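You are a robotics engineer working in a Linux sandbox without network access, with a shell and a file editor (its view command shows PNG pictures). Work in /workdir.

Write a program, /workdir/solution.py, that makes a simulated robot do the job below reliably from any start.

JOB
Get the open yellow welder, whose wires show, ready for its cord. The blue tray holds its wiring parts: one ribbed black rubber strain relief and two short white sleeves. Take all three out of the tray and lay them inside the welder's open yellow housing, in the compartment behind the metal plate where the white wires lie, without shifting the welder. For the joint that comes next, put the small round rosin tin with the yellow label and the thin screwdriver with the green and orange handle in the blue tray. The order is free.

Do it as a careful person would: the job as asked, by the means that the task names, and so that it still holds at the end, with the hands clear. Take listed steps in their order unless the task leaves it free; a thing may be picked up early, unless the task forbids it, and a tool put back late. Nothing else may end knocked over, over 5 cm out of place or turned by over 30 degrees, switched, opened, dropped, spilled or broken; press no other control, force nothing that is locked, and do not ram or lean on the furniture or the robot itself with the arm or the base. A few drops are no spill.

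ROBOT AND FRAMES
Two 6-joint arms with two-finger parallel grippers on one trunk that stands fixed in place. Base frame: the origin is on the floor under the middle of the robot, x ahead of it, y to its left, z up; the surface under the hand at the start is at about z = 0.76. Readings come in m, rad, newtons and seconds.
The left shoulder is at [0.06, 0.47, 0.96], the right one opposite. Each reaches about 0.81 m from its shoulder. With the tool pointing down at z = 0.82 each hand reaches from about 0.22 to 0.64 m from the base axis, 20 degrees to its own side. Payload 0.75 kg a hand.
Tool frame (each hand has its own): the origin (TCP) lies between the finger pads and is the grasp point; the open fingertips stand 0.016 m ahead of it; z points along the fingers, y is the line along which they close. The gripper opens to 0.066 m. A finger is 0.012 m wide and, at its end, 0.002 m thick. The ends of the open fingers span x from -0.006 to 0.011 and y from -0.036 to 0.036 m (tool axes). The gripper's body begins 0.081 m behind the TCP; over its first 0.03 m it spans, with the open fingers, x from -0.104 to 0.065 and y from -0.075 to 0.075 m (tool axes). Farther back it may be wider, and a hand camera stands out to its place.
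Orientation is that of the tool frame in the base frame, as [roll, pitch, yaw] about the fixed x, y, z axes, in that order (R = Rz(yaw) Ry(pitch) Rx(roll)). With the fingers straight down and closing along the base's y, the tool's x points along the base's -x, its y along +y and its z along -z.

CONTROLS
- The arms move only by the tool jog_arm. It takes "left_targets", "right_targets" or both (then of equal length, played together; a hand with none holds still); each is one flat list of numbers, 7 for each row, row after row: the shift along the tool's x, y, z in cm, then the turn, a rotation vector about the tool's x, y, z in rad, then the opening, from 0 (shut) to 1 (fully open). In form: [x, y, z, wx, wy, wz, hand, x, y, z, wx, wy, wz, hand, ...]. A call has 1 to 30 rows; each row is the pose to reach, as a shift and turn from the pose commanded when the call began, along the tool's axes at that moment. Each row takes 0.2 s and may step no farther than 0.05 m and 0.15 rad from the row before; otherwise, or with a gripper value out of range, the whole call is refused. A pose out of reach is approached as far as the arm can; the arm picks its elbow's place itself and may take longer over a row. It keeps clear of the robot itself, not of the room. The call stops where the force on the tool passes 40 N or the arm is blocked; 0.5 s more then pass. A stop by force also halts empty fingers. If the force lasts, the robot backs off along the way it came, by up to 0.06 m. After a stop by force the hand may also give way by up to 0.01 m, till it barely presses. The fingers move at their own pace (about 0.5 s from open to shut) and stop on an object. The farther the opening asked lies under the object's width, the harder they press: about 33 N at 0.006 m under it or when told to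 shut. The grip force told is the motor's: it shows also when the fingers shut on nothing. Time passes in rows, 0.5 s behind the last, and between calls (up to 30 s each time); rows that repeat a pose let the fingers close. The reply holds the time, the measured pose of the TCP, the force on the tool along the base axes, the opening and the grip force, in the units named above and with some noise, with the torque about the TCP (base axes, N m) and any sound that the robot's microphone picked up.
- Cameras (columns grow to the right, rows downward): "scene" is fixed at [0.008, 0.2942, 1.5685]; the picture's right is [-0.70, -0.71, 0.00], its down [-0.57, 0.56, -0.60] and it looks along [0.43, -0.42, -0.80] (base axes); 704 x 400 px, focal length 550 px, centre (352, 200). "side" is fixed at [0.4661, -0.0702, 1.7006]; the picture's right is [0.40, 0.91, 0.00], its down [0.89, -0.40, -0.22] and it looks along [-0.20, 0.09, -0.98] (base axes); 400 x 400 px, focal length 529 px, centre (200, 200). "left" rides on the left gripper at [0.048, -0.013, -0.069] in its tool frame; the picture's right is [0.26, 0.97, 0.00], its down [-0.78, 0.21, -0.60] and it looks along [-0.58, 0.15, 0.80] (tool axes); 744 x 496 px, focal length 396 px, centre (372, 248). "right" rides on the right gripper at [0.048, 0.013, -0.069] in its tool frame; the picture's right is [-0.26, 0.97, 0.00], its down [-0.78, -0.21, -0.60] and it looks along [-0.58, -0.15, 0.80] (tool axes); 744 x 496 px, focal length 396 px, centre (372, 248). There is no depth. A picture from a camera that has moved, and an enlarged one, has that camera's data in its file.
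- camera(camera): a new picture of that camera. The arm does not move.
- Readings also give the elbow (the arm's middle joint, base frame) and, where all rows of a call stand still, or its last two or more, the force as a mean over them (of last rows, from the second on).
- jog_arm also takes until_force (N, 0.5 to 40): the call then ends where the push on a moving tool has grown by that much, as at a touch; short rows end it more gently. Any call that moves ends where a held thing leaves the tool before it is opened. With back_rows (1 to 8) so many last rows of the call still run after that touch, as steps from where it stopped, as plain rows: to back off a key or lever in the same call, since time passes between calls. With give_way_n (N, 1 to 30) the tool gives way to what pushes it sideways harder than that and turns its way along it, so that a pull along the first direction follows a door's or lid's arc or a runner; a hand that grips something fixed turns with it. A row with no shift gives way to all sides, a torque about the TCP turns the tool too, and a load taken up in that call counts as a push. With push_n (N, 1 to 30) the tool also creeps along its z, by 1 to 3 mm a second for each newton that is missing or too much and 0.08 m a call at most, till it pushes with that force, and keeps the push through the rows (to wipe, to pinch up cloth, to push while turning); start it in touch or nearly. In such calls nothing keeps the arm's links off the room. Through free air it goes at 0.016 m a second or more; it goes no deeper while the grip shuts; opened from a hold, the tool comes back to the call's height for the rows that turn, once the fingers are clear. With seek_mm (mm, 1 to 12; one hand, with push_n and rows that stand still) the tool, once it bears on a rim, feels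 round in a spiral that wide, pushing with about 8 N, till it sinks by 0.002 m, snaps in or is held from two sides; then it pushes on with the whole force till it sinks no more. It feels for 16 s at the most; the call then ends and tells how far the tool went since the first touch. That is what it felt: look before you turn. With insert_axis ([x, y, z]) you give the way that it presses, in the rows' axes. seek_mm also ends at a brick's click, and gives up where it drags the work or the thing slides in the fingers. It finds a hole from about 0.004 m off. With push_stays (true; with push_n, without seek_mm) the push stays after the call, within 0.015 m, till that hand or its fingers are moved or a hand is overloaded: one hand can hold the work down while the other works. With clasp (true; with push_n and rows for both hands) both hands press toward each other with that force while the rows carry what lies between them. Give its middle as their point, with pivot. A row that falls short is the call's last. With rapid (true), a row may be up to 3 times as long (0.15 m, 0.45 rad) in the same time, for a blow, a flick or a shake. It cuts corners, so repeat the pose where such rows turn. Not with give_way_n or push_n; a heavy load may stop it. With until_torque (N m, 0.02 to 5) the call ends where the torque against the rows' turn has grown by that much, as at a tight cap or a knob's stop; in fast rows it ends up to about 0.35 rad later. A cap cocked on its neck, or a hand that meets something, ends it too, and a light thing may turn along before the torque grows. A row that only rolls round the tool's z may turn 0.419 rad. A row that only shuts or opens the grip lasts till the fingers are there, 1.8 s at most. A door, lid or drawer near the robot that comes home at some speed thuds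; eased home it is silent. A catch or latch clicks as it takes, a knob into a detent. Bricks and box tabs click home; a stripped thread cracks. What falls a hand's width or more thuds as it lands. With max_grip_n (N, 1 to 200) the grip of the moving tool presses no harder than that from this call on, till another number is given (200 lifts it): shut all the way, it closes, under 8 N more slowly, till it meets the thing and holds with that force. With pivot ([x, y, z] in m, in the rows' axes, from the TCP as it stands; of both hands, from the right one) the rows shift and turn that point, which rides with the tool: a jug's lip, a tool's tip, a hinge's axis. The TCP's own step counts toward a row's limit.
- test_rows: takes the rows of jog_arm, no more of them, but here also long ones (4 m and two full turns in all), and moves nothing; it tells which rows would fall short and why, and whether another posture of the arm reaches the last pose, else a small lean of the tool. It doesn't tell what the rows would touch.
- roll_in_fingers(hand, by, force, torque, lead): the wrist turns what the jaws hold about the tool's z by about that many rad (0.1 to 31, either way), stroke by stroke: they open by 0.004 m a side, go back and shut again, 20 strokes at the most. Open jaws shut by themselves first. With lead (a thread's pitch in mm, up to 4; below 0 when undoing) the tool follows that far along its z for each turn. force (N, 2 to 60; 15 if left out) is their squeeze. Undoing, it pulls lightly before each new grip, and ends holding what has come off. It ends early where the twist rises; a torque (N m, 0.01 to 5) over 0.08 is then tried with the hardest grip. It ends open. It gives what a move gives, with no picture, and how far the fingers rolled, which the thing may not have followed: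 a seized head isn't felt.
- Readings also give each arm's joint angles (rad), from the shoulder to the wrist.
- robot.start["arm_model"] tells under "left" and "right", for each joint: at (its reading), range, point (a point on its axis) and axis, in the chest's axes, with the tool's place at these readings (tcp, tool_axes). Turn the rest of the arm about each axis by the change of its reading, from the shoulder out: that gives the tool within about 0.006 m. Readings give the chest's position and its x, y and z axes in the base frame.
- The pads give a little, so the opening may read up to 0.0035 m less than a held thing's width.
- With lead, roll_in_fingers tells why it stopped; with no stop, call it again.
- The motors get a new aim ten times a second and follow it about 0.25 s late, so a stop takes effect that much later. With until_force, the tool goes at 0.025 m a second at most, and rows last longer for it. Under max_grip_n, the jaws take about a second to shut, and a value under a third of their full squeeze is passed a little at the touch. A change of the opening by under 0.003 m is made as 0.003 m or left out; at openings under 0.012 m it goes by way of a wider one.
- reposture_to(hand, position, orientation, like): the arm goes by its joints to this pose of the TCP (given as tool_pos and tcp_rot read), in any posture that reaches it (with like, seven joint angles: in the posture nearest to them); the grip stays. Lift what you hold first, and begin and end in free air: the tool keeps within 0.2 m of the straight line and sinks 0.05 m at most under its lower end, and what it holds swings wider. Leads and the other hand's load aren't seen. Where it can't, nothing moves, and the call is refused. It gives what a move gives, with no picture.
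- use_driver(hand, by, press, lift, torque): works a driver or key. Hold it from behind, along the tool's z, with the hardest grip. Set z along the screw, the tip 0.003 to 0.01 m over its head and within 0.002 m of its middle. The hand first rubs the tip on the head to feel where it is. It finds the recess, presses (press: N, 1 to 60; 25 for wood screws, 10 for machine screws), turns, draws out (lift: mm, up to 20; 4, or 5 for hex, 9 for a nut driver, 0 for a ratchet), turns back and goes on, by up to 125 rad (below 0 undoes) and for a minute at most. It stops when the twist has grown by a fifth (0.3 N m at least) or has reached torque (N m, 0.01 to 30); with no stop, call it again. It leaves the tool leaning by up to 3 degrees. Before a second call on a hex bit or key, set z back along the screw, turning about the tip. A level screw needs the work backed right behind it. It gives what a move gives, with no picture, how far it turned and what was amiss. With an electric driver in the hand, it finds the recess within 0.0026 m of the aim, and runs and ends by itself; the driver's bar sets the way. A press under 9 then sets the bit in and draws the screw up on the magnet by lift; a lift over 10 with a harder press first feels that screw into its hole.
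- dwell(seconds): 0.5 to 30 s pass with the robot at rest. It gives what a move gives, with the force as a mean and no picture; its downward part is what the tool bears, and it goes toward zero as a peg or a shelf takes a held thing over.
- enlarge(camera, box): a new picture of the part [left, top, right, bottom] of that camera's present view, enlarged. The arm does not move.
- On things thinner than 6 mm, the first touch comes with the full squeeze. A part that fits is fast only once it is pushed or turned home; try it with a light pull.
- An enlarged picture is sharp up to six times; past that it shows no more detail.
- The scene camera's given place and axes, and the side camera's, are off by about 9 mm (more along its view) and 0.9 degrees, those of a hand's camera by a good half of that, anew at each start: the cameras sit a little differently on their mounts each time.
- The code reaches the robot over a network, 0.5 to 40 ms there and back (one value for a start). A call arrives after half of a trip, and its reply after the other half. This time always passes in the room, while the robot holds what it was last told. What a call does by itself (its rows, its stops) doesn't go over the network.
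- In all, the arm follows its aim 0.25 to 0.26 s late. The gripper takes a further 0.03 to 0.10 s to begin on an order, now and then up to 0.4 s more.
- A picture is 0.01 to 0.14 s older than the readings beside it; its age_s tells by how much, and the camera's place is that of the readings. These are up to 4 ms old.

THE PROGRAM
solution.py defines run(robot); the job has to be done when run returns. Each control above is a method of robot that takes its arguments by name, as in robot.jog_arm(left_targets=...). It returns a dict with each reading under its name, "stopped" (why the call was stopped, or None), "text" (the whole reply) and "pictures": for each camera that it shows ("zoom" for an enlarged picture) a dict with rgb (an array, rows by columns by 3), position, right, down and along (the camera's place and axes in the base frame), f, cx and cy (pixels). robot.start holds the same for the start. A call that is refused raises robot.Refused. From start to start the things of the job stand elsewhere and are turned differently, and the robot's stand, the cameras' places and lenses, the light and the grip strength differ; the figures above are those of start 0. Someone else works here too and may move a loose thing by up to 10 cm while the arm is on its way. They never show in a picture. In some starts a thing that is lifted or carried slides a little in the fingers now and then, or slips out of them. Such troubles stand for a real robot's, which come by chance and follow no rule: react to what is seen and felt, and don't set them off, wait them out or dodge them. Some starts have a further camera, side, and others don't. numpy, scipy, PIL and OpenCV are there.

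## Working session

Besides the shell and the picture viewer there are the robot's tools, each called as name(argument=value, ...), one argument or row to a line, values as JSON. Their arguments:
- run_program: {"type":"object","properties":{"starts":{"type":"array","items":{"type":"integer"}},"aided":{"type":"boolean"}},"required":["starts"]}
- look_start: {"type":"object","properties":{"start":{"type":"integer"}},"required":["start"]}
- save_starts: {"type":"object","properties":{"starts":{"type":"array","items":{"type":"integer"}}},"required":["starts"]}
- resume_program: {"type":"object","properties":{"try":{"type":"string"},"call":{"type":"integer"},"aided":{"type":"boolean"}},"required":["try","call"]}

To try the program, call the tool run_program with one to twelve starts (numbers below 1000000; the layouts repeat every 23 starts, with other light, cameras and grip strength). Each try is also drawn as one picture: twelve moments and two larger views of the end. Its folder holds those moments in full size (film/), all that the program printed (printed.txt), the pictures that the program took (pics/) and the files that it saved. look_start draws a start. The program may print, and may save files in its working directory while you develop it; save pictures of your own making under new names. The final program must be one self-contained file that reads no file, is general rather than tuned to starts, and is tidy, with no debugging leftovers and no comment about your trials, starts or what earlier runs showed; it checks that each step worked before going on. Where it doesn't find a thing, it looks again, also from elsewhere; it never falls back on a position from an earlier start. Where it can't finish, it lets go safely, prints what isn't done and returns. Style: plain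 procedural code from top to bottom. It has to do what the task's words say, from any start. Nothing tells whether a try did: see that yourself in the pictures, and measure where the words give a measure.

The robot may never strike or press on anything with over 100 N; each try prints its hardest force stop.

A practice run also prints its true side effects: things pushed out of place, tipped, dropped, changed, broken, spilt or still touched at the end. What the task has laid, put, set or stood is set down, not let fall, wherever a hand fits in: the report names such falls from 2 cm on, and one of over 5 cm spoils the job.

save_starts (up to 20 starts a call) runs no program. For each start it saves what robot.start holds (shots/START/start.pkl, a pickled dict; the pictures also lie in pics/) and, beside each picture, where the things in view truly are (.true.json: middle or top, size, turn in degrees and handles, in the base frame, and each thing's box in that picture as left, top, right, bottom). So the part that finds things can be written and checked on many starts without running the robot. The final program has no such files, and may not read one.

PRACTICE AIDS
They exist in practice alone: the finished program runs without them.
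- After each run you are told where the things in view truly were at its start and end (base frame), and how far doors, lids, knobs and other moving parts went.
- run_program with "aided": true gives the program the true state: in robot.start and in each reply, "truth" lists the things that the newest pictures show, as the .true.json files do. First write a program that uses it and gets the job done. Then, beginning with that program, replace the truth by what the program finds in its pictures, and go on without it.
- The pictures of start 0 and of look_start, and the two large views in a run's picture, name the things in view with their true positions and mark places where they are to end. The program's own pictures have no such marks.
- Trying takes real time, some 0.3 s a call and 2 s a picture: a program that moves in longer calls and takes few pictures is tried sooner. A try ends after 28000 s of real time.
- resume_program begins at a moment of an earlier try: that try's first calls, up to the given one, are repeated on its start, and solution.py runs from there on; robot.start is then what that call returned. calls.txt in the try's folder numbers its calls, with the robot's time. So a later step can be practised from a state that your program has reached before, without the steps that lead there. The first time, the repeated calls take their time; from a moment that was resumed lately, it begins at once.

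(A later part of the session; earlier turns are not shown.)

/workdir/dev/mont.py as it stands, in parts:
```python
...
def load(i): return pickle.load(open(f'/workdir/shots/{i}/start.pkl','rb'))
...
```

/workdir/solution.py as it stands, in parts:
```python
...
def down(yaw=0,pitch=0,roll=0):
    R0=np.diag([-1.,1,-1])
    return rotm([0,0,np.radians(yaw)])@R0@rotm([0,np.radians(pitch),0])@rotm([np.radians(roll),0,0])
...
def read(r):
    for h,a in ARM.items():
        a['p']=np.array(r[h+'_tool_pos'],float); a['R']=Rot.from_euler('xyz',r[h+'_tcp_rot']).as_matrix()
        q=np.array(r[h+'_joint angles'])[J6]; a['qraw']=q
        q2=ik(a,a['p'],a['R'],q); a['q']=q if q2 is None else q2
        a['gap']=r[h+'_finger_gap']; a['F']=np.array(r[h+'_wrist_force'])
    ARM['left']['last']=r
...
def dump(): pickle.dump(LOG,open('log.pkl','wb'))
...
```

```bash
cd /workdir; mkdir -p src; cat > src/p1_arm.py <<'E'
"""Lays the wiring parts in the open welder, then the rosin tin and the screwdriver in the tray.

Lengths are in metres. Both arms first calibrate themselves with their own cameras; after that all
poses are in one frame, in which the table top lies at z = TABLE.
"""
import cv2
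import numpy as np
from scipy.spatial.transform import Rotation

TABLE = 0.76
JOINTS = [0, 1, 3, 4, 5, 6]     # the readings hold a seventh, unused entry
FULL_GAP = 0.066
TIP = 0.016                     # fingertips ahead of the TCP
UP = np.array([0.0, 0.0, 1.0])


# ---------------------------------------------------------------- geometry

def rot(vector):
    return cv2.Rodrigues(np.asarray(vector, float))[0]


def rotvec(matrix):
    return Rotation.from_matrix(matrix).as_rotvec()


def unit(vector):
    return np.asarray(vector, float) / np.linalg.norm(vector)


def heading(yaw):
    return np.array([np.cos(yaw), np.sin(yaw), 0.0])


def wrap(angle, period=2 * np.pi):
    return (angle + period / 2) % period - period / 2


def pointing_down(yaw=0.0, lean=0.0, roll=0.0):
    """Tool axes with the fingers down. The camera looks toward yaw, and lean swings the tips that way."""
    return rot([0, 0, yaw]) @ np.diag([-1.0, 1.0, -1.0]) @ rot([0, -lean, 0]) @ rot([roll, 0, 0])


# ---------------------------------------------------------------- kinematics

def forward(arm, q):
    """Position, axes and Jacobian of the tool at the joint angles q."""
    turn, shift, points, axes = np.eye(3), np.zeros(3), [], []
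    for point, axis, angle in zip(arm['points'], arm['axes'], q - arm['at']):
        points.append(turn @ point + shift)
        axes.append(turn @ axis)
        step = rot(axis * angle)
        shift = shift + turn @ (point - step @ point)
        turn = turn @ step
    p, axes = turn @ arm['tcp'] + shift, np.array(axes)
    return p, turn @ arm['tool'], np.vstack([np.cross(axes, p - np.array(points)).T, axes.T])


def inverse(arm, p, R, seed):
    """Joint angles near seed that put the tool at p, R; None if there are none."""
    q = np.array(seed, float)
    for _ in range(30):
        p_now, R_now, J = forward(arm, q)
        error = np.r_[p - p_now, rotvec(R @ R_now.T)]
        if np.abs(error).max() < 2e-6:
            return q
        step = np.linalg.solve(J.T @ J + 1e-6 * np.eye(6), J.T @ error)
        q = np.clip(q + step * min(1.0, 0.4 / np.abs(step).max()), *arm['range'].T)
    return None


def posture(arm, p, R):
    """Joint angles for a pose with the elbow up and every joint clear of its limits, or None."""
    shoulder, wrist = arm['points'][1], p - R[:, 2] * arm['hand_length']
    if not 0.25 < np.linalg.norm(wrist - shoulder) < arm['reach']:
        return None
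    seed = np.array([0.0, 0.6, 1.2, 0.0, 1.3, 0.0])
    bearing = np.arctan2(*(wrist - shoulder)[1::-1])
    seed[0] = bearing * arm['axes'][0, 2]
    _, R_seed, J = forward(arm, seed)
    twist = (R_seed.T @ R)[:2, :2]
    seed[5] = np.arctan2(twist[1, 0] - twist[0, 1], np.trace(twist)) * (J[3:, 5] @ R_seed[:, 2])
    q = inverse(arm, p, R, seed)
    if q is None or abs(q[3]) > 1.4 or not 0.3 < q[4] < 1.9 or abs(q[5]) > 2.85:
        return None
    return q


def make_arm(start, hand):
    model, picture = start['arm_model'][hand], start['pictures'][hand]
    chest = np.array([0.0, 0.0, start['chest position'][2]])
    points = np.array(model['point'])[JOINTS] + chest
    p = np.array(start[hand + '_tool_pos'])
    R = Rotation.from_euler('xyz', start[hand + '_tcp_rot']).as_matrix()
    arm = {
        'hand': hand, 'side': 1 if hand == 'left' else -1, 'points': points,
        'axes': np.array([unit(axis) for axis in np.array(model['axis'])[JOINTS]]),
        'at': np.array(model['at'])[JOINTS], 'range': np.array(model['range'])[JOINTS],
        'tcp': np.array(model['tcp']) + chest,
        'tool': Rotation.from_matrix(np.array(model['tool_axes']).T).as_matrix(),
        'eye': R.T @ (picture['position'] - p), 'eye_axes': R.T @ picture_axes(picture),
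        'offsets': np.zeros(6), 'mount': np.zeros(6), 'gap_asked': FULL_GAP,
        # Friction holds a moving joint behind its command by sag + or - slack. Both are tracked.
        'band': np.array([[0, 2.5], [-13, 19], [2, 8], [0, 4], [-3, 4.5], [0, 4.5]]) * 1e-3,
        'band_cov': np.array([np.diag(np.square(s)) for s in
                              [[2, 1], [8, 6], [6, 3], [3, 1.5], [4, 2], [3, 1.5]]]) * 1e-6,
    }
    arm['hand_length'] = np.linalg.norm(arm['tcp'] - points[4])
    arm['reach'] = 0.978 * (np.linalg.norm(points[2] - points[1]) + np.linalg.norm(points[4] - points[2]))
    take_readings(arm, start)
    arm['command'] = arm['motors'].copy()
    return arm


def picture_axes(picture):
    return Rotation.from_matrix(np.c_[picture['right'], picture['down'], picture['along']]).as_matrix()


def take_readings(arm, reply):
    hand = arm['hand']
    coarse = np.array(reply[hand + '_joint angles'])[JOINTS]
    fine = inverse(arm, np.array(reply[hand + '_tool_pos']),
                   Rotation.from_euler('xyz', reply[hand + '_tcp_rot']).as_matrix(), coarse)
    arm['motors'] = coarse if fine is None else fine
    arm['p'], arm['R'], _ = forward(arm, arm['motors'] + arm['offsets'])
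    arm['gap'] = reply[hand + '_finger_gap']


# ---------------------------------------------------------------- motion

def play(robot, arm, commands, **options):
    """Sends joint commands as rows of jog_arm. False if the arm was stopped on the way."""
    commands = list(commands)
    while commands:
        p0, R0, _ = forward(arm, arm['command'])
        rows, last, p_last, R_last = [], arm['command'], p0, R0
        while commands and len(rows) < 30 * 7:
            for parts in range(1, 50):
                q = last + (commands[0] - last) / parts
                p, R, _ = forward(arm, q)
                if np.linalg.norm(p - p_last) < 0.045 and np.linalg.norm(rotvec(R_last.T @ R)) < 0.14:
                    break
            if parts == 1:
                commands.pop(0)
            rows += [*(100 * R0.T @ (p - p0)), *rotvec(R0.T @ R), np.clip(arm['gap_asked'] / FULL_GAP, 0, 1)]
            last, p_last, R_last = q, p, R
        reply = robot.jog_arm(**{arm['hand'] + '_targets': [float(x) for x in rows]}, **options)
        take_readings(arm, reply)
        if reply['stopped'] or 'out of reach' in reply['text']:
            arm['command'] = arm['motors'] + arm['band'][:, 0]
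            return False
        arm['command'] = last
    return True


def learn_friction(arm, directions, travel):
    """Kalman update of each joint's sag and slack from where it came to rest."""
    for band, cov, way, lag in zip(arm['band'], arm['band_cov'], directions, arm['command'] - arm['motors']):
        cov[0, 0] += 0.0012 ** 2 + (0.012 * min(travel, 0.4)) ** 2
        if way:
            h = np.array([1.0, way])
            gain = cov @ h / (h @ cov @ h + 0.001 ** 2 + (0.01 * min(travel, 0.3)) ** 2)
            band += gain * np.clip(lag - h @ band, -0.015, 0.015)
            band[1] = max(band[1], 0.001)
            cov -= np.outer(gain, h @ cov)


def joint_path(arm, waypoints, step):
    """True joint angles along straight lines through the waypoints, or None if one is out of reach."""
    path, p0, R0 = [arm['motors'] + arm['offsets']], arm['p'], arm['R']
    for p, R in waypoints:
        q0, q1 = path[-1], posture(arm, p, R)
        if q1 is None:
            q1 = inverse(arm, p, R, q0)
            if q1 is None or q1[2] < 0.2:
                return None
        count = int(max(1, np.ceil(np.linalg.norm(p - p0) / step), np.ceil(np.abs(q1 - q0).max() / 0.11)))
        for share in np.arange(1, count + 1) / count:
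            blend = q0 + (q1 - q0) * share
            q = inverse(arm, p0 + (p - p0) * share, forward(arm, blend)[1], blend)
            path.append(blend if q is None or q[2] < 0.2 else q)
        p0, R0 = p, R
    return path


def move(robot, arm, waypoints, step=0.03, free=True):
    """Moves the tool through (position, axes) waypoints, leading each joint by its friction."""
    path = joint_path(arm, waypoints, step)
    if path is None:
        return False
    lead, commands = arm['command'] - arm['motors'], []
    directions = np.zeros(6)
    for before, after in zip(path, path[1:]):
        turning = np.abs(after - before) > 0.0007
        directions = np.where(turning, np.sign(after - before), directions)
        needed = np.where(turning, arm['band'][:, 0] + directions * arm['band'][:, 1], lead)
        if np.abs(needed - lead).max() > 0.008 and (not commands or step < 0.015):
            commands.append(before - arm['offsets'] + lead + 0.85 * (needed - lead))
        lead = needed
        commands.append(after - arm['offsets'] + lead)
    if np.abs(path[-1] - path[-2]).max() > 0.02:
        commands.append(commands[-1])
    arrived = play(robot, arm, commands)
    if arrived and free:
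        learn_friction(arm, directions, np.abs(path[-1] - path[0]).max())
    return arrived


def settle(robot, arm, p, R, tolerance=0.0012, tries=4):
    """Corrects the pose in free air until the fingertips are within the tolerance."""
    for _ in range(tries):
        if np.linalg.norm(arm['p'] + TIP * arm['R'][:, 2] - p - TIP * R[:, 2]) < tolerance:
            break
        if not move(robot, arm, [(p, R)], step=0.012):
            return False
    return True


def set_gap(robot, arm, gap, **options):
    arm['gap_asked'] = gap
    return play(robot, arm, [arm['command']] * 3, **options)


def reposture(robot, arm, p, R):
    """Goes to a pose in free air by its absolute value, which also tells where the command stands."""
    q = posture(arm, p, R) - arm['offsets']
    p_read, R_read, _ = forward(arm, q)
    reply = robot.reposture_to(hand=arm['hand'], position=p_read.tolist(),
                               orientation=Rotation.from_matrix(R_read).as_euler('xyz').tolist(),
                               like=np.insert(q, 2, 0.0).tolist())
    take_readings(arm, reply)
    arm['command'] = q


def rest_pose(arm):
    return np.array([0.32, 0.33 * arm['side'], 1.02]), pointing_down(-0.4 * arm['side'])
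E
cat > src/p2_calib.py <<'E'


# ---------------------------------------------------------------- pictures

def eye_pose(arm, q, mount):
    """Place and axes of a hand's camera, and their derivative (turn, shift) by joints and mount."""
    p, R, J = forward(arm, q)
    place = p + R @ (arm['eye'] + mount[:3])
    by_joints = np.vstack([J[3:], J[:3] + np.cross(J[3:].T, place - p).T])
    by_mount = np.block([[np.zeros((3, 3)), R], [R, np.zeros((3, 3))]])
    return place, R @ rot(mount[3:]) @ arm['eye_axes'], by_joints, by_mount


def finger_points(gap, lengths):
    """Corners of both fingers' sections at these lengths back from the tips: [finger, length, corner, xyz]."""
    back = np.asarray(lengths, float)[:, None]
    wide = np.array([-1, -1, 1, 1]) * (0.006 + 0.36 * np.minimum(back, 0.066))
    across = gap / 2 + np.where([0, 1, 1, 0], 0.002 + 0.44 * np.minimum(back, 0.054), 0.09 * back)
    return np.array([np.stack([wide, side * across, TIP - back + 0 * wide], -1) for side in (-1, 1)])


def update_view(view):
    """Sets a hand picture's camera pose and its mask of pixels that the fingers leave free."""
    arm = view['arm']
    q = view['motors'] + arm['offsets']
    view['place'], view['axes'], _, _ = eye_pose(arm, q, arm['mount'])
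    view['p'], view['R'], _ = forward(arm, q)
    free = np.full(view['rgb'].shape[:2], 255, np.uint8)
    for finger in finger_points(view['gap'], [0.0, 0.054, 0.066]):
        outline = project(view, view['p'] + finger.reshape(-1, 3) @ view['R'].T)
        cv2.fillConvexPoly(free, cv2.convexHull(outline.round().astype(np.int32)), 0)
    margin = 9 if arm['mount'].any() else 41
    view['free'] = cv2.erode(free, np.ones((margin, margin), np.uint8))
    return view


def snap(robot, arm):
    picture = robot.camera(camera=arm['hand'])['pictures'][arm['hand']]
    R = picture_axes(picture) @ arm['eye_axes'].T
    motors = inverse(arm, picture['position'] - R @ arm['eye'], R, arm['motors'])
    K = np.array([[picture['f'], 0, picture['cx'] - 0.5], [0, picture['f'], picture['cy'] - 0.5], [0, 0, 1]])
    return update_view({'arm': arm, 'rgb': picture['rgb'], 'K': K, 'gap': arm['gap'],
                        'motors': arm['motors'] if motors is None else motors})


def project(view, points):
    seen = (np.asarray(points) - view['place']) @ view['axes'] @ view['K'].T
    return seen[..., :2] / np.maximum(seen[..., 2:], 1e-3)


def unproject(view, pixels, z):
    """Where the rays through these pixels meet the level z."""
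    pixels = np.asarray(pixels, float)
    rays = np.concatenate([pixels, np.ones_like(pixels[..., :1])], -1) @ (view['axes'] @ np.linalg.inv(view['K'])).T
    return view['place'] + rays * (z - view['place'][2]) / np.minimum(rays[..., 2:], -1e-3)


def from_above(view, image, corner, cell, shape, z):
    """The image as a map of the level z, with rows along x and columns along y, and its mask of seen cells."""
    origin = np.r_[corner[:2], z] - view['place']
    H = view['K'] @ view['axes'].T @ np.c_[[0, cell, 0], [cell, 0, 0], origin]
    flags = cv2.WARP_INVERSE_MAP
    seen = cv2.warpPerspective(view['free'], H, shape[::-1], flags=flags | cv2.INTER_NEAREST) > 0
    seen &= H[2, 0] * np.arange(shape[1]) + H[2, 1] * np.arange(shape[0])[:, None] + H[2, 2] > 0.02
    return cv2.warpPerspective(image, H, shape[::-1], flags=flags | cv2.INTER_LINEAR), seen


def viewing_pose(arm, target, distance, R):
    """Tool pose with the axes R that shows the target in the part of the picture ahead of the fingers."""
    sight = arm['eye_axes'] @ unit([0.0, -0.3, 1.0])
    return np.asarray(target) - R @ (arm['eye'] + distance * sight), R


# ---------------------------------------------------------------- self-calibration

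def table_features(view):
    """SIFT features of the picture as seen from above: places on the table, pixels, descriptors."""
    cell, z = 0.0007, TABLE + 0.01
    corner = unproject(view, [view['K'][0, 2], 170], z)[:2] - 0.315
    grey = cv2.GaussianBlur(cv2.cvtColor(view['rgb'], cv2.COLOR_RGB2GRAY).astype(np.float32), (0, 0), 0.7)
    above, seen = from_above(view, 255 * (grey / 255) ** 0.65, corner, cell, (900, 900), z)
    above, sift = above.astype(np.uint8), cv2.SIFT_create(nfeatures=2500, contrastThreshold=0.01)
    found = sift.detect(above, cv2.erode(seen.astype(np.uint8), np.ones((13, 13), np.uint8)))
    spots = list({spot.pt: spot for spot in found if spot.size < 14}.values())
    for spot in spots:
        spot.angle = 0
    spots, descriptors = sift.compute(above, spots)
    places = np.array([[*(corner + cell * np.array(spot.pt[::-1])), z] for spot in spots]).reshape(-1, 3)
    return places, project(view, places), descriptors


def feature_tracks(views):
    """Features that several pictures share, as arrays: picture number, point number, pixel."""
    features = [table_features(view) for view in views]
    parent = {}

    def root(key):
        while parent.setdefault(key, key) != key:
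            key = parent[key]
        return key

    for i, (places_i, pixels_i, looks_i) in enumerate(features):
        for j, (places_j, pixels_j, looks_j) in enumerate(features[:i]):
            if min(len(places_i), len(places_j)) < 20:
                continue
            near = np.abs(places_i[:, None, 0] - places_j[:, 0]) < 0.06
            near &= np.abs(places_i[:, None, 1] - places_j[:, 1]) < 0.06
            pairs = cv2.BFMatcher().knnMatch(looks_i, looks_j, 2, mask=near.astype(np.uint8))
            pairs = np.array([(m[0].queryIdx, m[0].trainIdx) for m in pairs
                              if len(m) == 2 and m[0].distance < 0.75 * m[1].distance])
            if len(pairs) < 15:
                continue
            _, agree = cv2.findEssentialMat(pixels_i[pairs[:, 0]], pixels_j[pairs[:, 1]], views[i]['K'],
                                            cv2.RANSAC, 0.999, 1.2)
            if agree is not None and agree.sum() >= 12:
                for a, b in pairs[agree[:, 0] > 0]:
                    parent[root((i, a))] = root((j, b))
    groups = {}
    for key in list(parent):
        groups.setdefault(root(key), []).append(key)
    tracks = [group for group in groups.values() if len({i for i, _ in group}) == len(group)]
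    sightings = [(i, n, *features[i][1][k]) for n, track in enumerate(tracks) for i, k in track]
    sightings = np.array(sightings).reshape(-1, 4)
    return sightings[:, 0].astype(int), sightings[:, 1].astype(int), sightings[:, 2:]


def sum_by(index, values, count):
    total = np.zeros((count,) + values.shape[1:])
    np.add.at(total, index, values)
    return total


def calibrate(arms, views):
    """Bundle adjustment of both arms' joint offsets and camera mounts. True if it rests on enough points."""
    which, point, pixels = feature_tracks(views)
    if len(which) < 100:
        return False
    n, count = len(views), point.max() + 1
    places = np.array([unproject(views[i], pixel, TABLE + 0.01) for i, pixel in zip(which, pixels)])
    X = sum_by(point, places, count) / np.bincount(point)[:, None]
    K = np.array([view['K'] for view in views])[which]
    # Unknowns: offsets and mount of each arm, the table's height, each picture's rounding of the joints.
    spread = np.r_[np.tile([0.01, 0.015, 0.015, 0.04, 0.04, 0.08] + [0.004] * 3 + [0.007] * 3, 2),
                   0.002, [0.0005] * 6 * n]
    x = np.zeros(len(spread))
    for round_ in range(36):
        G, eyes, axes = np.zeros((n, 6, len(x))), np.zeros((n, 3)), np.zeros((n, 3, 3))
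        for i, view in enumerate(views):
            a, own = 12 * (view['arm'] is arms[1]), slice(25 + 6 * i, 31 + 6 * i)
            eyes[i], axes[i], by_joints, by_mount = eye_pose(view['arm'], view['motors'] + x[a:a + 6] + x[own],
                                                             x[a + 6:a + 12])
            G[i, :, a:a + 6], G[i, :, a + 6:a + 12], G[i, :, own], G[i, 5, 24] = by_joints, by_mount, by_joints, 1
        rays = X[point] - eyes[which] - x[24] * UP
        P = np.einsum('nij,nkj->nik', K, axes[which])
        seen = np.einsum('nij,nj->ni', P, rays)
        miss = seen[:, :2] / seen[:, 2:] - pixels
        by_point = (P[:, :2] - (miss + pixels)[:, :, None] * P[:, 2:]) / seen[:, 2:, None]
        by_eye = np.concatenate([np.cross(by_point, rays[:, None]), -by_point], 2)
        weight = 4 / (1 + (miss ** 2).sum(1) / max(0.6, 25 * 0.75 ** round_) ** 2)
        H_point = sum_by(point, np.einsum('n,nai,naj->nij', weight, by_point, by_point), count) + 1e3 * np.eye(3)
        g_point = sum_by(point, np.einsum('n,nai,na->ni', weight, by_point, miss), count)
        if round_ >= 12:
            # Most points lie on the table top: those close to it are drawn onto it.
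            height, width = X[:, 2] - TABLE, max(0.001, 0.006 * 0.85 ** (round_ - 12))
            pull = 1 / width ** 2 / (1 + (height / width) ** 2) ** 2
            H_point[:, 2, 2] += pull
            g_point[:, 2] += pull * height
        H_eye = sum_by(which, np.einsum('n,nai,naj->nij', weight, by_eye, by_eye), n)
        g_eye = sum_by(which, np.einsum('n,nai,na->ni', weight, by_eye, miss), n).ravel()
        cross = np.zeros((count, n, 6, 3))
        cross[point, which] = np.einsum('n,nai,naj->nij', weight, by_eye, by_point)
        cross, inverted = cross.reshape(count, 6 * n, 3), np.linalg.inv(H_point)
        reduced = -np.tensordot(cross @ inverted, cross, ([0, 2], [0, 2]))
        for i in range(n):
            reduced[6 * i:6 * i + 6, 6 * i:6 * i + 6] += H_eye[i]
        G = G.reshape(6 * n, -1)
        gradient = G.T @ (g_eye - np.einsum('pij,pj->i', cross @ inverted, g_point)) + x / spread ** 2
        change = -np.linalg.solve(G.T @ reduced @ G + np.diag(spread ** -2.0), gradient)
        X -= np.einsum('pij,pj->pi', inverted, g_point + np.einsum('pij,i->pj', cross, G @ change))
        x += change
    for a, arm in zip((0, 12), arms):
        arm['offsets'], arm['mount'] = x[a:a + 6].copy(), x[a + 6:a + 12].copy()
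        arm['points'], arm['tcp'] = arm['points'] + x[24] * UP, arm['tcp'] + x[24] * UP
        arm['p'], arm['R'], _ = forward(arm, arm['motors'] + arm['offsets'])
    for view in views:
        update_view(view)
    good = np.bincount(which, np.linalg.norm(miss, axis=1) < 1.2, minlength=n)
    DEBUG.update(x=x, good=good, X=X, miss=miss, cov=np.linalg.inv(G.T @ reduced @ G + np.diag(spread ** -2.0)))
    return all(sum(g >= 15 for g, view in zip(good, views) if view['arm'] is arm) >= 5 for arm in arms)


def survey(robot, arm, turn=0.0):
    """Pictures of the table from many wrist postures, for the calibration and for finding the things."""
    views = []
    for x, y, distance, yaw, lean, roll in [
            (0.42, 0.20, 0.36, 50, -15, 0), (0.45, 0.12, 0.24, 25, 10, -20), (0.42, 0.03, 0.36, -10, -10, 10),
            (0.47, 0.06, 0.20, -25, 25, 0), (0.43, 0.08, 0.22, -60, -12, 0), (0.46, 0.00, 0.30, -80, 8, -22),
            (0.44, 0.06, 0.22, -115, 5, 15), (0.44, 0.16, 0.33, -150, -15, 0)]:
        side = arm['side']
        R = pointing_down(side * np.radians(yaw) + turn, np.radians(lean), side * np.radians(roll))
        pose = viewing_pose(arm, [x, side * y, TABLE], distance, R)
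        if posture(arm, *pose) is not None and move(robot, arm, [pose], step=0.04):
            views.append(snap(robot, arm))
    move(robot, arm, [rest_pose(arm)], step=0.04)
    return views
E
cat > dev/dbg.py <<'E'


import pickle, time, traceback
np.set_printoptions(precision=4, suppress=True, linewidth=220)
DEBUG = {}
LOG = []
class Spy:
    def __init__(s, robot):
        s.r = robot; s.start = robot.start; s.Refused = robot.Refused; s.truth = robot.start.get('truth'); LOG.append(('start', {}, robot.start))
    def __getattr__(s, name):
        f = getattr(s.r, name)
        def call(**kw):
            out = f(**kw); LOG.append((name, kw, out))
            if 'truth' in out: s.truth = out['truth']
            if name == 'jog_arm':
                extra = [x for x in out['text'].split('\n') if not x.startswith(('left_', 'right_', 'chest', 'time', 'left joints', 'right joints'))]
                if out['stopped'] or extra: print('!! call', len(LOG) - 1, out['stopped'], extra)
            return out
        return call
def true_thing(robot, name, k=0):
    return [x for x in robot.truth if x['name'] == name][k]
_run = run
def run(robot):
    try: _run(Spy(robot))
    except Exception: traceback.print_exc()
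    finally: pickle.dump((LOG, DEBUG), open('log.pkl', 'wb'))
E
cat > dev/e5.py <<'E'
def run(robot):
    arms=[make_arm(robot.start,h) for h in ('left','right')]
    for a in arms: reposture(robot,a,*rest_pose(a))
    views=[]
    for a in arms: views+=survey(robot,a)
    t=time.process_time(); ok=calibrate(arms,views); x=DEBUG['x']
    print(ok,len(views),DEBUG['good'],round(time.process_time()-t,1)); print((x[:12]*1e3).round(1),(x[12:25]*1e3).round(1))
    DEBUG['views']=views; DEBUG['arms']=arms
    rng=np.random.default_rng(0)
    tray=np.array(true_thing(robot,'parts tray')['centre'])
    for a in arms:
        E=[]
        for k in range(4):
            p=tray+[0,0.0,0.06]+rng.uniform(-1,1,3)*[0.03,0.02,0.01]; R=pointing_down(-a['side']*rng.uniform(0,1.5),rng.uniform(0.2,0.4))
            move(robot,a,[(p+[0,0,0.04],R),(p,R)]); e=[np.linalg.norm(a['p']-p)]
            for i in range(3): move(robot,a,[(p,R)],step=0.012); e.append(np.linalg.norm(a['p']-p))
            p=p-[0,0,0.015]; move(robot,a,[(p,R)],step=0.006); e.append(np.linalg.norm(a['p']-p))
            E.append(e)
            if k<2: DEBUG.setdefault('close',[]).append(snap(robot,a))
        print(str((np.array(E)*1e3).round(1)).replace('\n',''),(a['band'].T*1e3).round().tolist())
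        move(robot,a,[(a['p']+[0,0,0.1],a['R']),rest_pose(a)])
E
cat src/p1_arm.py src/p2_calib.py dev/e5.py dev/dbg.py > solution.py
python3 - <<'E'
import pickle
exec(open('/workdir/solution.py').read())
st=pickle.load(open('/workdir/shots/2/start.pkl','rb'))
for h in ('left','right'):
    arm=make_arm(st,h); print(arm['reach'],arm['hand_length'],posture(arm,*rest_pose(arm)))
    for x, y, distance, yaw, lean, roll in [
            (0.42, 0.20, 0.36, 50, -15, 0), (0.45, 0.12, 0.24, 25, 10, -20), (0.42, 0.03, 0.36, -10, -10, 10),
            (0.47, 0.06, 0.20, -25, 25, 0), (0.43, 0.08, 0.22, -60, -12, 0), (0.46, 0.00, 0.30, -80, 8, -22),
            (0.44, 0.06, 0.22, -115, 5, 15), (0.44, 0.16, 0.33, -150, -15, 0)]:
        side = arm['side']
        R = pointing_down(side * np.radians(yaw), np.radians(lean), side * np.radians(roll))
        pose = viewing_pose(arm, [x, side * y, TABLE], distance, R); print(pose[0],posture(arm,*pose))
E=[]
for i in range(40):
    st=pickle.load(open(f'/workdir/shots/{i}/start.pkl','rb')); a=make_arm(st,'left'); E.append(np.r_[a['eye'],rotvec(a['eye_axes']),a['points'][1],st['chest position']])
print(np.ptp(E,axis=0),np.mean(E,0))
E
```

```text
0.5924880362887256 0.19971627374853557 [ 0.494  -0.1992  1.9243  0.0001  1.4172  0.093 ]
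[0.4355 0.1876 1.0391] [0.5358 0.4179 1.0792 0.2607 1.6839 1.432 ]
[0.4249 0.0397 0.8967] None
[0.4012 0.0611 1.0375] None
[0.4065 0.0837 0.8603] [ 0.9146  0.4684  1.6629 -0.3289  0.6447  0.7048]
[0.4257 0.0731 0.9005] None
[0.3546 0.0608 0.9434] [ 1.0717  0.3776  1.4984 -0.3727  1.0404 -0.1445]
[0.4819 0.0815 0.8926] None
[0.429  0.1734 1.0093] [ 0.7829  0.3466  1.2897 -0.2555  1.4394 -1.8108]
0.5925410761009688 0.19971326946399942 [ 0.494  -0.1994  1.9245  0.      1.4172  0.0932]
[ 0.4338 -0.1881  1.0393] [0.5369 0.4107 1.0902 0.2606 1.68   1.4322]
[ 0.4238 -0.0404  0.8969] None
[ 0.4006 -0.0628  1.0373] None
[ 0.4064 -0.0848  0.86  ] [ 0.9132  0.4662  1.668  -0.3296  0.6417  0.7047]
[ 0.4263 -0.0742  0.9006] None
[ 0.3557 -0.0618  0.9437] [ 1.0684  0.3759  1.4999 -0.372   1.0395 -0.1478]
[ 0.483  -0.0816  0.8923] None
[ 0.4304 -0.1725  1.0095] [ 0.782   0.3524  1.2804 -0.2554  1.4427 -1.8124]
[0.001  0.0007 0.0005 0.0061 0.0046 0.0054 0.     0.     0.0005 0.0004 0.0005 0.0005] [ 0.0472 -0.0125 -0.0684 -0.5436 -0.4185  1.2644  0.06    0.47    0.96    0.     -0.      0.96  ]
```

```bash
cd /workdir; python3 - <<'E'
s=open('src/p2_calib.py').read()
a=s.index('def viewing_pose'); b=s.index('# ---------------------------------------------------------------- self-calibration')
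s=s[:a]+'''def viewing_pose(arm, target, distance, yaw, outward=0.0, sideways=0.0):
    """Tool pose that shows the target ahead of the fingers, leaning outward as far as the reach needs."""
    sight = arm['eye_axes'] @ unit([0.0, -0.3, 1.0])
    away = unit((target - arm['points'][1]) * [1, 1, 0])
    for lean in np.arange(outward, 0.9, 0.09):
        R = rot(np.cross(away, UP) * lean + away * sideways) @ pointing_down(yaw)
        p = target - R @ (arm['eye'] + distance * sight)
        if posture(arm, p, R) is not None:
            return p, R
    return None


'''+s[b:]
a=s.index('    for x, y, distance, yaw, lean, roll in ['); b=s.index('    move(robot, arm, [rest_pose(arm)], step=0.04)')
s=s[:a]+'''    for x, y, distance, yaw, outward, sideways in [
            (0.42, 0.22, 0.36, 55, -15, 0), (0.44, 0.12, 0.25, 30, 10, 22), (0.42, 0.05, 0.36, -10, -10, -10),
            (0.46, 0.07, 0.22, -25, 25, -5), (0.41, 0.10, 0.22, -60, -12, 15), (0.46, 0.00, 0.30, -85, 5, -22),
            (0.43, 0.07, 0.23, -120, 20, 15), (0.44, 0.16, 0.33, -150, -15, 0)]:
        side = arm['side']
        pose = viewing_pose(arm, np.array([x, side * y, TABLE]), distance, side * np.radians(yaw) + turn,
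                            np.radians(outward), side * np.radians(sideways))
        if pose is not None and move(robot, arm, [pose], step=0.04):
            views.append(snap(robot, arm))
'''+s[b:]
open('src/p2_calib.py','w').write(s)
E
cat src/p1_arm.py src/p2_calib.py dev/e5.py dev/dbg.py > solution.py
python3 - <<'E'
import pickle
exec(open('/workdir/solution.py').read())
st=pickle.load(open('/workdir/shots/2/start.pkl','rb'))
def move(robot,arm,w,step): print(w[0][0],posture(arm,*w[0]),np.degrees(np.arccos(-w[0][1][2,2]))); return False
survey(None,make_arm(st,'left'))
E
```

```text
[0.4131 0.1373 1.0272] [0.7507 0.5329 0.9102 0.0127 1.7793 1.7119] 4.6867596876451705
[0.3543 0.0684 0.8979] [ 1.1029  0.5394  1.3946 -0.4504  1.2128  1.7869] 24.166091947189145
[0.3812 0.0752 1.036 ] [0.8196 0.5743 0.8181 0.1779 1.7489 0.6758] 10.004904771824886
[0.4019 0.1223 0.877 ] [0.7538 0.3327 1.8276 0.187  0.555  0.1786] 25.495097567963928
[0.3847 0.0726 0.8957] [ 0.9721  0.8324  0.8506 -0.2252  1.7084 -0.0788] 19.209372712298542
[0.4888 0.1142 0.9459] [ 0.5553  0.8126  0.7336  0.3922  1.6273 -0.9132] 22.561028345356952
[0.3758 0.1102 0.8947] [ 0.977   0.3356  1.7512 -0.4402  0.7899 -0.8472] 25.000000000000004
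[0.5003 0.1933 1.0003] [ 0.5651  0.7086  0.6935 -0.0107  1.8203 -2.056 ] 4.6867596876451705
[0.32 0.33 1.02] [ 0.494  -0.1992  1.9243  0.0001  1.4172  0.093 ] 0.0
```

run_program(
  starts=[2,1,5,7],
  aided=true,
)

```text
start 2: the program ran to its end; ended at 129 s after 82 calls; force stops 0; side effects: none; picture: runs/008_start2/film.png
truly, at the start (base frame, m): spare strain relief middle [0.32, 0.03, 0.772], turned -90.0 degrees; open welder middle [0.423, 0.113, 0.786], turned -90.0 degrees; insulating sleeve middle [0.32, 0.06, 0.766], turned 0.0 degrees; insulating sleeve middle [0.32, 0.085, 0.766], turned 0.0 degrees; rosin tin middle [0.34, 0.19, 0.77], turned -90.0 degrees; parts tray middle [0.315, 0.059, 0.772], turned -90.0 degrees; small screwdriver middle [0.448, -0.192, 0.766], turned 28.0 degrees; rosin tin lid middle [0.34, 0.19, 0.779], turned -90.0 degrees; heater plate middle [0.597, -0.159, 0.771], turned -92.0 degrees; short screw middle [0.585, 0.16, 0.762], turned 20.0 degrees; housing cover middle [0.648, 0.194, 0.808], turned -86.0 degrees; heater plate middle [0.666, -0.177, 0.771], turned -91.0 degrees; closed welder middle [0.644, 0.268, 0.786], turned -86.0 degrees; short screw middle [0.61, 0.44, 0.762], turned 160.0 degrees; short screw middle [0.58, -0.405, 0.762], turned -70.0 degrees
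truly, at the end (base frame, m): spare strain relief middle [0.29, 0.03, 0.771], turned -96.0 degrees; open welder middle [0.423, 0.113, 0.786], turned -90.0 degrees; insulating sleeve middle [0.32, 0.061, 0.766], turned 0.0 degrees; insulating sleeve middle [0.32, 0.086, 0.766], turned 0.0 degrees; rosin tin middle [0.34, 0.19, 0.77], turned -90.0 degrees; parts tray middle [0.315, 0.059, 0.772], turned -90.0 degrees; small screwdriver middle [0.448, -0.192, 0.766], turned 28.0 degrees; rosin tin lid middle [0.34, 0.19, 0.779], turned -90.0 degrees; short screw middle [0.58, -0.405, 0.762], turned -70.0 degrees; short screw middle [0.585, 0.16, 0.762], turned 20.0 degrees; heater plate middle [0.597, -0.159, 0.771], turned -92.0 degrees; long-nose pliers middle [0.664, -0.367, 0.766], turned -35.0 degrees; closed welder middle [0.644, 0.268, 0.786], turned -86.0 degrees; pliers handle middle [0.66, -0.33, 0.766], turned to 0.0 degrees (shut 0.0, open 28.0)
truly, parts that move: pliers handle turns from 0 (shut) to 28 (open) degrees: 0 at the start, 0 to 0 on the way, 0 at the end
True 16 [ 62.  76. 140.  93. 122.  86. 120.  68.  34.  43. 134.  52. 101.  78.  92.  78.] 6.0
[ 0.2 -3.4 -6.3  5.9  9.1 57.9  3.  -2.1  4.  -3.1 -2.2 -0.2] [-24.8 -10.    2.1  58.6  25.1 -12.4   5.9   2.2  -5.3   5.1   2.7  -0.2  -3.4]
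[[2.8 1.5 1.4 2.  1.2] [0.8 1.  0.7 2.2 0.6] [2.2 0.8 1.  0.9 1.9] [1.4 2.  0.4 2.5 1.4]] [[-0.0, -15.0, -7.0, 1.0, -9.0, -4.0], [2.0, 20.0, 7.0, 2.0, 3.0, 3.0]]
[[1.7 0.9 1.6 1.8 1.9] [3.3 4.  4.4 1.8 6.9] [0.5 0.9 2.7 2.8 1.1] [1.  0.5 1.3 2.3 2.7]] [[-1.0, -20.0, -9.0, 4.0, -6.0, -5.0], [2.0, 22.0, 7.0, 2.0, 5.0, 4.0]]

start 1: the program ran to its end; ended at 131 s after 82 calls; force stops 0; side effects: none; picture: runs/008_start1/film.png
truly, at the start (base frame, m): spare strain relief middle [0.37, -0.02, 0.772], turned -90.0 degrees; open welder middle [0.539, 0.06, 0.786], turned -89.0 degrees; insulating sleeve middle [0.37, 0.01, 0.766], turned 0.0 degrees; insulating sleeve middle [0.37, 0.035, 0.766], turned 0.0 degrees; rosin tin middle [0.39, 0.14, 0.77], turned -90.0 degrees; parts tray middle [0.365, 0.009, 0.772], turned -90.0 degrees; small screwdriver middle [0.461, -0.286, 0.766], turned -23.0 degrees; rosin tin lid middle [0.39, 0.14, 0.779], turned -90.0 degrees; short screw middle [0.635, 0.11, 0.762], turned 20.0 degrees; housing cover middle [0.698, 0.144, 0.808], turned -86.0 degrees
truly, at the end (base frame, m): spare strain relief middle [0.37, -0.02, 0.772], turned -90.0 degrees; open welder middle [0.539, 0.06, 0.786], turned -89.0 degrees; insulating sleeve middle [0.37, 0.01, 0.766], turned 0.0 degrees; insulating sleeve middle [0.37, 0.035, 0.766], turned 0.0 degrees; rosin tin middle [0.39, 0.14, 0.77], turned -90.0 degrees; parts tray middle [0.365, 0.009, 0.772], turned -90.0 degrees; small screwdriver middle [0.461, -0.286, 0.766], turned -23.0 degrees; rosin tin lid middle [0.39, 0.14, 0.779], turned -90.0 degrees; heater plate middle [0.647, -0.209, 0.771], turned -92.0 degrees
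True 16 [ 68.  47. 163.  90. 101. 126. 145.  83.  53.  79. 152.  47.  99. 116.  99.  88.] 6.0
[-10.9  -5.4   0.9  41.7  19.8  67.3   8.    2.   -4.8  -3.5   8.5  -1.1] [ -1.3  -3.1   3.4 -10.1  34.3 -43.5   5.4  -1.    0.3  -3.7  -0.8   0.   -1.1]
[[3.6 1.3 1.  3.7 2.5] [1.1 0.5 0.3 2.  1.9] [2.  2.6 2.7 2.6 4. ] [1.7 0.9 1.3 1.4 1.3]] [[1.0, -24.0, -2.0, 0.0, -7.0, 1.0], [3.0, 21.0, 7.0, 5.0, 3.0, 4.0]]
[[1.6 4.8 3.  0.7 5.3] [2.1 2.2 3.2 1.1 3.8] [2.5 0.5 1.6 1.4 1.4] [1.3 0.9 0.5 1.8 1.5]] [[0.0, -23.0, -10.0, 1.0, -0.0, 2.0], [3.0, 21.0, 9.0, 2.0, 4.0, 1.0]]

start 5: the program ran to its end; ended at 131 s after 82 calls; force stops 2, the hardest at 40 N; side effects: none; picture: runs/008_start5/film.png
truly, at the start (base frame, m): spare strain relief middle [0.42, 0.03, 0.772], turned -90.0 degrees; open welder middle [0.523, 0.113, 0.786], turned -90.0 degrees; insulating sleeve middle [0.42, 0.06, 0.766], turned 0.0 degrees; insulating sleeve middle [0.42, 0.085, 0.766], turned 0.0 degrees; rosin tin middle [0.44, 0.19, 0.77], turned -90.0 degrees; parts tray middle [0.415, 0.059, 0.772], turned -90.0 degrees; small screwdriver middle [0.513, -0.18, 0.766], turned 131.0 degrees; rosin tin lid middle [0.44, 0.19, 0.779], turned -90.0 degrees; short screw middle [0.685, 0.16, 0.762], turned 20.0 degrees
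truly, at the end (base frame, m): spare strain relief middle [0.42, 0.03, 0.772], turned -90.0 degrees; open welder middle [0.523, 0.113, 0.786], turned -90.0 degrees; insulating sleeve middle [0.42, 0.06, 0.766], turned 0.0 degrees; insulating sleeve middle [0.42, 0.085, 0.766], turned 0.0 degrees; rosin tin middle [0.44, 0.19, 0.77], turned -90.0 degrees; parts tray middle [0.415, 0.059, 0.772], turned -90.0 degrees; small screwdriver middle [0.513, -0.18, 0.766], turned 131.0 degrees; rosin tin lid middle [0.44, 0.19, 0.779], turned -90.0 degrees
truly, parts that move: pliers handle turns from 0 (shut) to 28 (open) degrees: 0 at the start, 0 to 0 on the way, 0 at the end
True 16 [ 76.  77. 157. 108.  84. 109. 112.  41.  45.  62. 129.  90. 104.  63. 110.  47.] 5.8
[-13.5   0.1  -4.2  -0.3  22.6 -21.8   7.8  -7.   -4.4   2.   -7.7   0.9] [  9.7   1.6  -6.6  10.  -35.2  41.2   0.1   0.4  -2.1  -3.6   0.9   0.3  -1.4]
[[4.1 0.8 3.2 1.9 1.8] [1.5 1.  0.7 0.7 2. ] [2.2 1.  1.5 3.1 2.9] [1.9 1.7 0.9 1.2 2. ]] [[-2.0, -20.0, -3.0, -1.0, -8.0, 2.0], [2.0, 19.0, 5.0, 3.0, 3.0, 3.0]]
!! call 67 stopped in row 2 (right hand): the force on the tool passed its limit at 40 N (the readings are from after the stop); the commanded pose is now the measured one ['stops so far: 1, the hardest at 40 N', 'stopped in row 2 (right hand): the force on the tool passed its limit at 40 N (the readings are from after the stop); the commanded pose is now the measured one']
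!! call 68 None ['stops so far: 1, the hardest at 40 N']
!! call 69 None ['stops so far: 1, the hardest at 40 N']
!! call 70 None ['stops so far: 1, the hardest at 40 N']
!! call 72 None ['stops so far: 1, the hardest at 40 N']
!! call 73 None ['stops so far: 1, the hardest at 40 N']
!! call 74 None ['stops so far: 1, the hardest at 40 N']
!! call 75 None ['stops so far: 1, the hardest at 40 N']
!! call 76 None ['stops so far: 1, the hardest at 40 N']
!! call 77 None ['stops so far: 1, the hardest at 40 N']
!! call 78 None ['stops so far: 1, the hardest at 40 N']
!! call 79 stopped in row 2 (right hand): the force on the tool passed its limit at 40 N (the readings are from after the stop); the commanded pose is now the measured one ['stops so far: 2, the hardest at 40 N', 'stopped in row 2 (right hand): the force on the tool passed its limit at 40 N (the readings are from after the stop); the commanded pose is now the measured one']
!! call 80 None ['stops so far: 2, the hardest at 40 N']
!! call 81 None ['stops so far: 2, the hardest at 40 N']
[[6.4 6.6 2.4 1.3 1.1] [2.2 3.8 4.5 2.2 2.1] [1.3 1.9 1.3 2.9 0.5] [1.  3.  2.6 2.7 7.9]] [[-3.0, -41.0, -15.0, 8.0, -2.0, -2.0], [2.0, 22.0, 7.0, 2.0, 5.0, 3.0]]
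!! call 82 None ['stops so far: 2, the hardest at 40 N']

start 7: the program ran to its end; ended at 127 s after 81 calls; force stops 2, the hardest at 40 N; side effects: none; picture: runs/008_start7/film.png
truly, at the start (base frame, m): spare strain relief middle [0.393, 0.106, 0.772], turned 90.0 degrees; open welder middle [0.522, 0.114, 0.786], turned -90.0 degrees; insulating sleeve middle [0.393, 0.076, 0.766], turned -180.0 degrees; insulating sleeve middle [0.393, 0.051, 0.766], turned -180.0 degrees; rosin tin middle [0.44, 0.19, 0.77], turned -90.0 degrees; parts tray middle [0.398, 0.077, 0.772], turned 90.0 degrees; small screwdriver middle [0.429, -0.329, 0.766], turned -157.0 degrees; rosin tin lid middle [0.44, 0.19, 0.779], turned -90.0 degrees; short screw middle [0.685, 0.16, 0.762], turned 20.0 degrees; heater plate middle [0.697, -0.159, 0.771], turned -92.0 degrees; housing cover middle [0.748, 0.194, 0.808], turned -86.0 degrees
truly, at the end (base frame, m): spare strain relief middle [0.393, 0.106, 0.772], turned 90.0 degrees; open welder middle [0.522, 0.114, 0.786], turned -90.0 degrees; insulating sleeve middle [0.393, 0.076, 0.766], turned -180.0 degrees; insulating sleeve middle [0.393, 0.051, 0.766], turned -180.0 degrees; rosin tin middle [0.44, 0.19, 0.77], turned -90.0 degrees; parts tray middle [0.398, 0.077, 0.772], turned 90.0 degrees; small screwdriver middle [0.429, -0.329, 0.766], turned -157.0 degrees; rosin tin lid middle [0.44, 0.19, 0.779], turned -90.0 degrees; heater plate middle [0.697, -0.159, 0.771], turned -92.0 degrees; housing cover middle [0.748, 0.194, 0.808], turned -86.0 degrees; housing cover middle [0.817, 0.028, 0.773], turned -82.0 degrees
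truly, parts that move: pliers handle turns from 0 (shut) to 28 (open) degrees: 0 at the start, 0 to 0 on the way, 0 at the end
True 16 [ 40.  41.  97.  65.  63.  75.  80.  44.  42.  54. 130.  56.  82.  43.  89.  47.] 5.9
[-8.  -1.7  5.7 32.6 21.5 -3.2  3.3  0.9  1.5  5.  -3.9 -0.2] [ 15.1  -1.3   4.9 -49.1  21.5  30.    8.6   4.9  -7.5   8.2   3.4  -0.1   0.6]
[[2.6 3.1 3.8 0.9 4.3] [3.5 2.3 0.6 2.  2.6] [2.6 1.3 1.2 1.7 2.7] [0.9 1.1 2.4 1.2 2.2]] [[0.0, -25.0, -5.0, -1.0, 1.0, -4.0], [2.0, 19.0, 7.0, 2.0, 2.0, 3.0]]
!! call 69 stopped in row 1 (right hand): the force on the tool passed its limit at 40 N (the readings are from after the stop); the commanded pose is now the measured one ['stops so far: 1, the hardest at 40 N', 'stopped in row 1 (right hand): the force on the tool passed its limit at 40 N (the readings are from after the stop); the commanded pose is now the measured one']
!! call 70 None ['stops so far: 1, the hardest at 40 N']
!! call 72 None ['stops so far: 1, the hardest at 40 N']
!! call 73 None ['stops so far: 1, the hardest at 40 N']
!! call 74 None ['stops so far: 1, the hardest at 40 N']
!! call 75 None ['stops so far: 1, the hardest at 40 N']
!! call 76 None ['stops so far: 1, the hardest at 40 N']
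!! call 77 None ['stops so far: 1, the hardest at 40 N']
!! call 78 None ['stops so far: 1, the hardest at 40 N']
!! call 79 None ['stops so far: 1, the hardest at 40 N']
!! call 80 stopped in row 1 (right hand): the force on the tool passed its limit at 40 N (the readings are from after the stop); the commanded pose is now the measured one ['stops so far: 2, the hardest at 40 N', 'stopped in row 1 (right hand): the force on the tool passed its limit at 40 N (the readings are from after the stop); the commanded pose is now the measured one']
!! call 81 None ['stops so far: 2, the hardest at 40 N']
[[1.3 3.  3.8 1.1 1.5] [6.  1.8 4.  7.9 3.9] [6.7 1.4 0.5 0.7 3. ] [1.9 4.7 5.1 3.4 1.4]] [[3.0, -54.0, 15.0, 1.0, -21.0, -6.0], [3.0, 17.0, 10.0, 3.0, 5.0, 3.0]]
```

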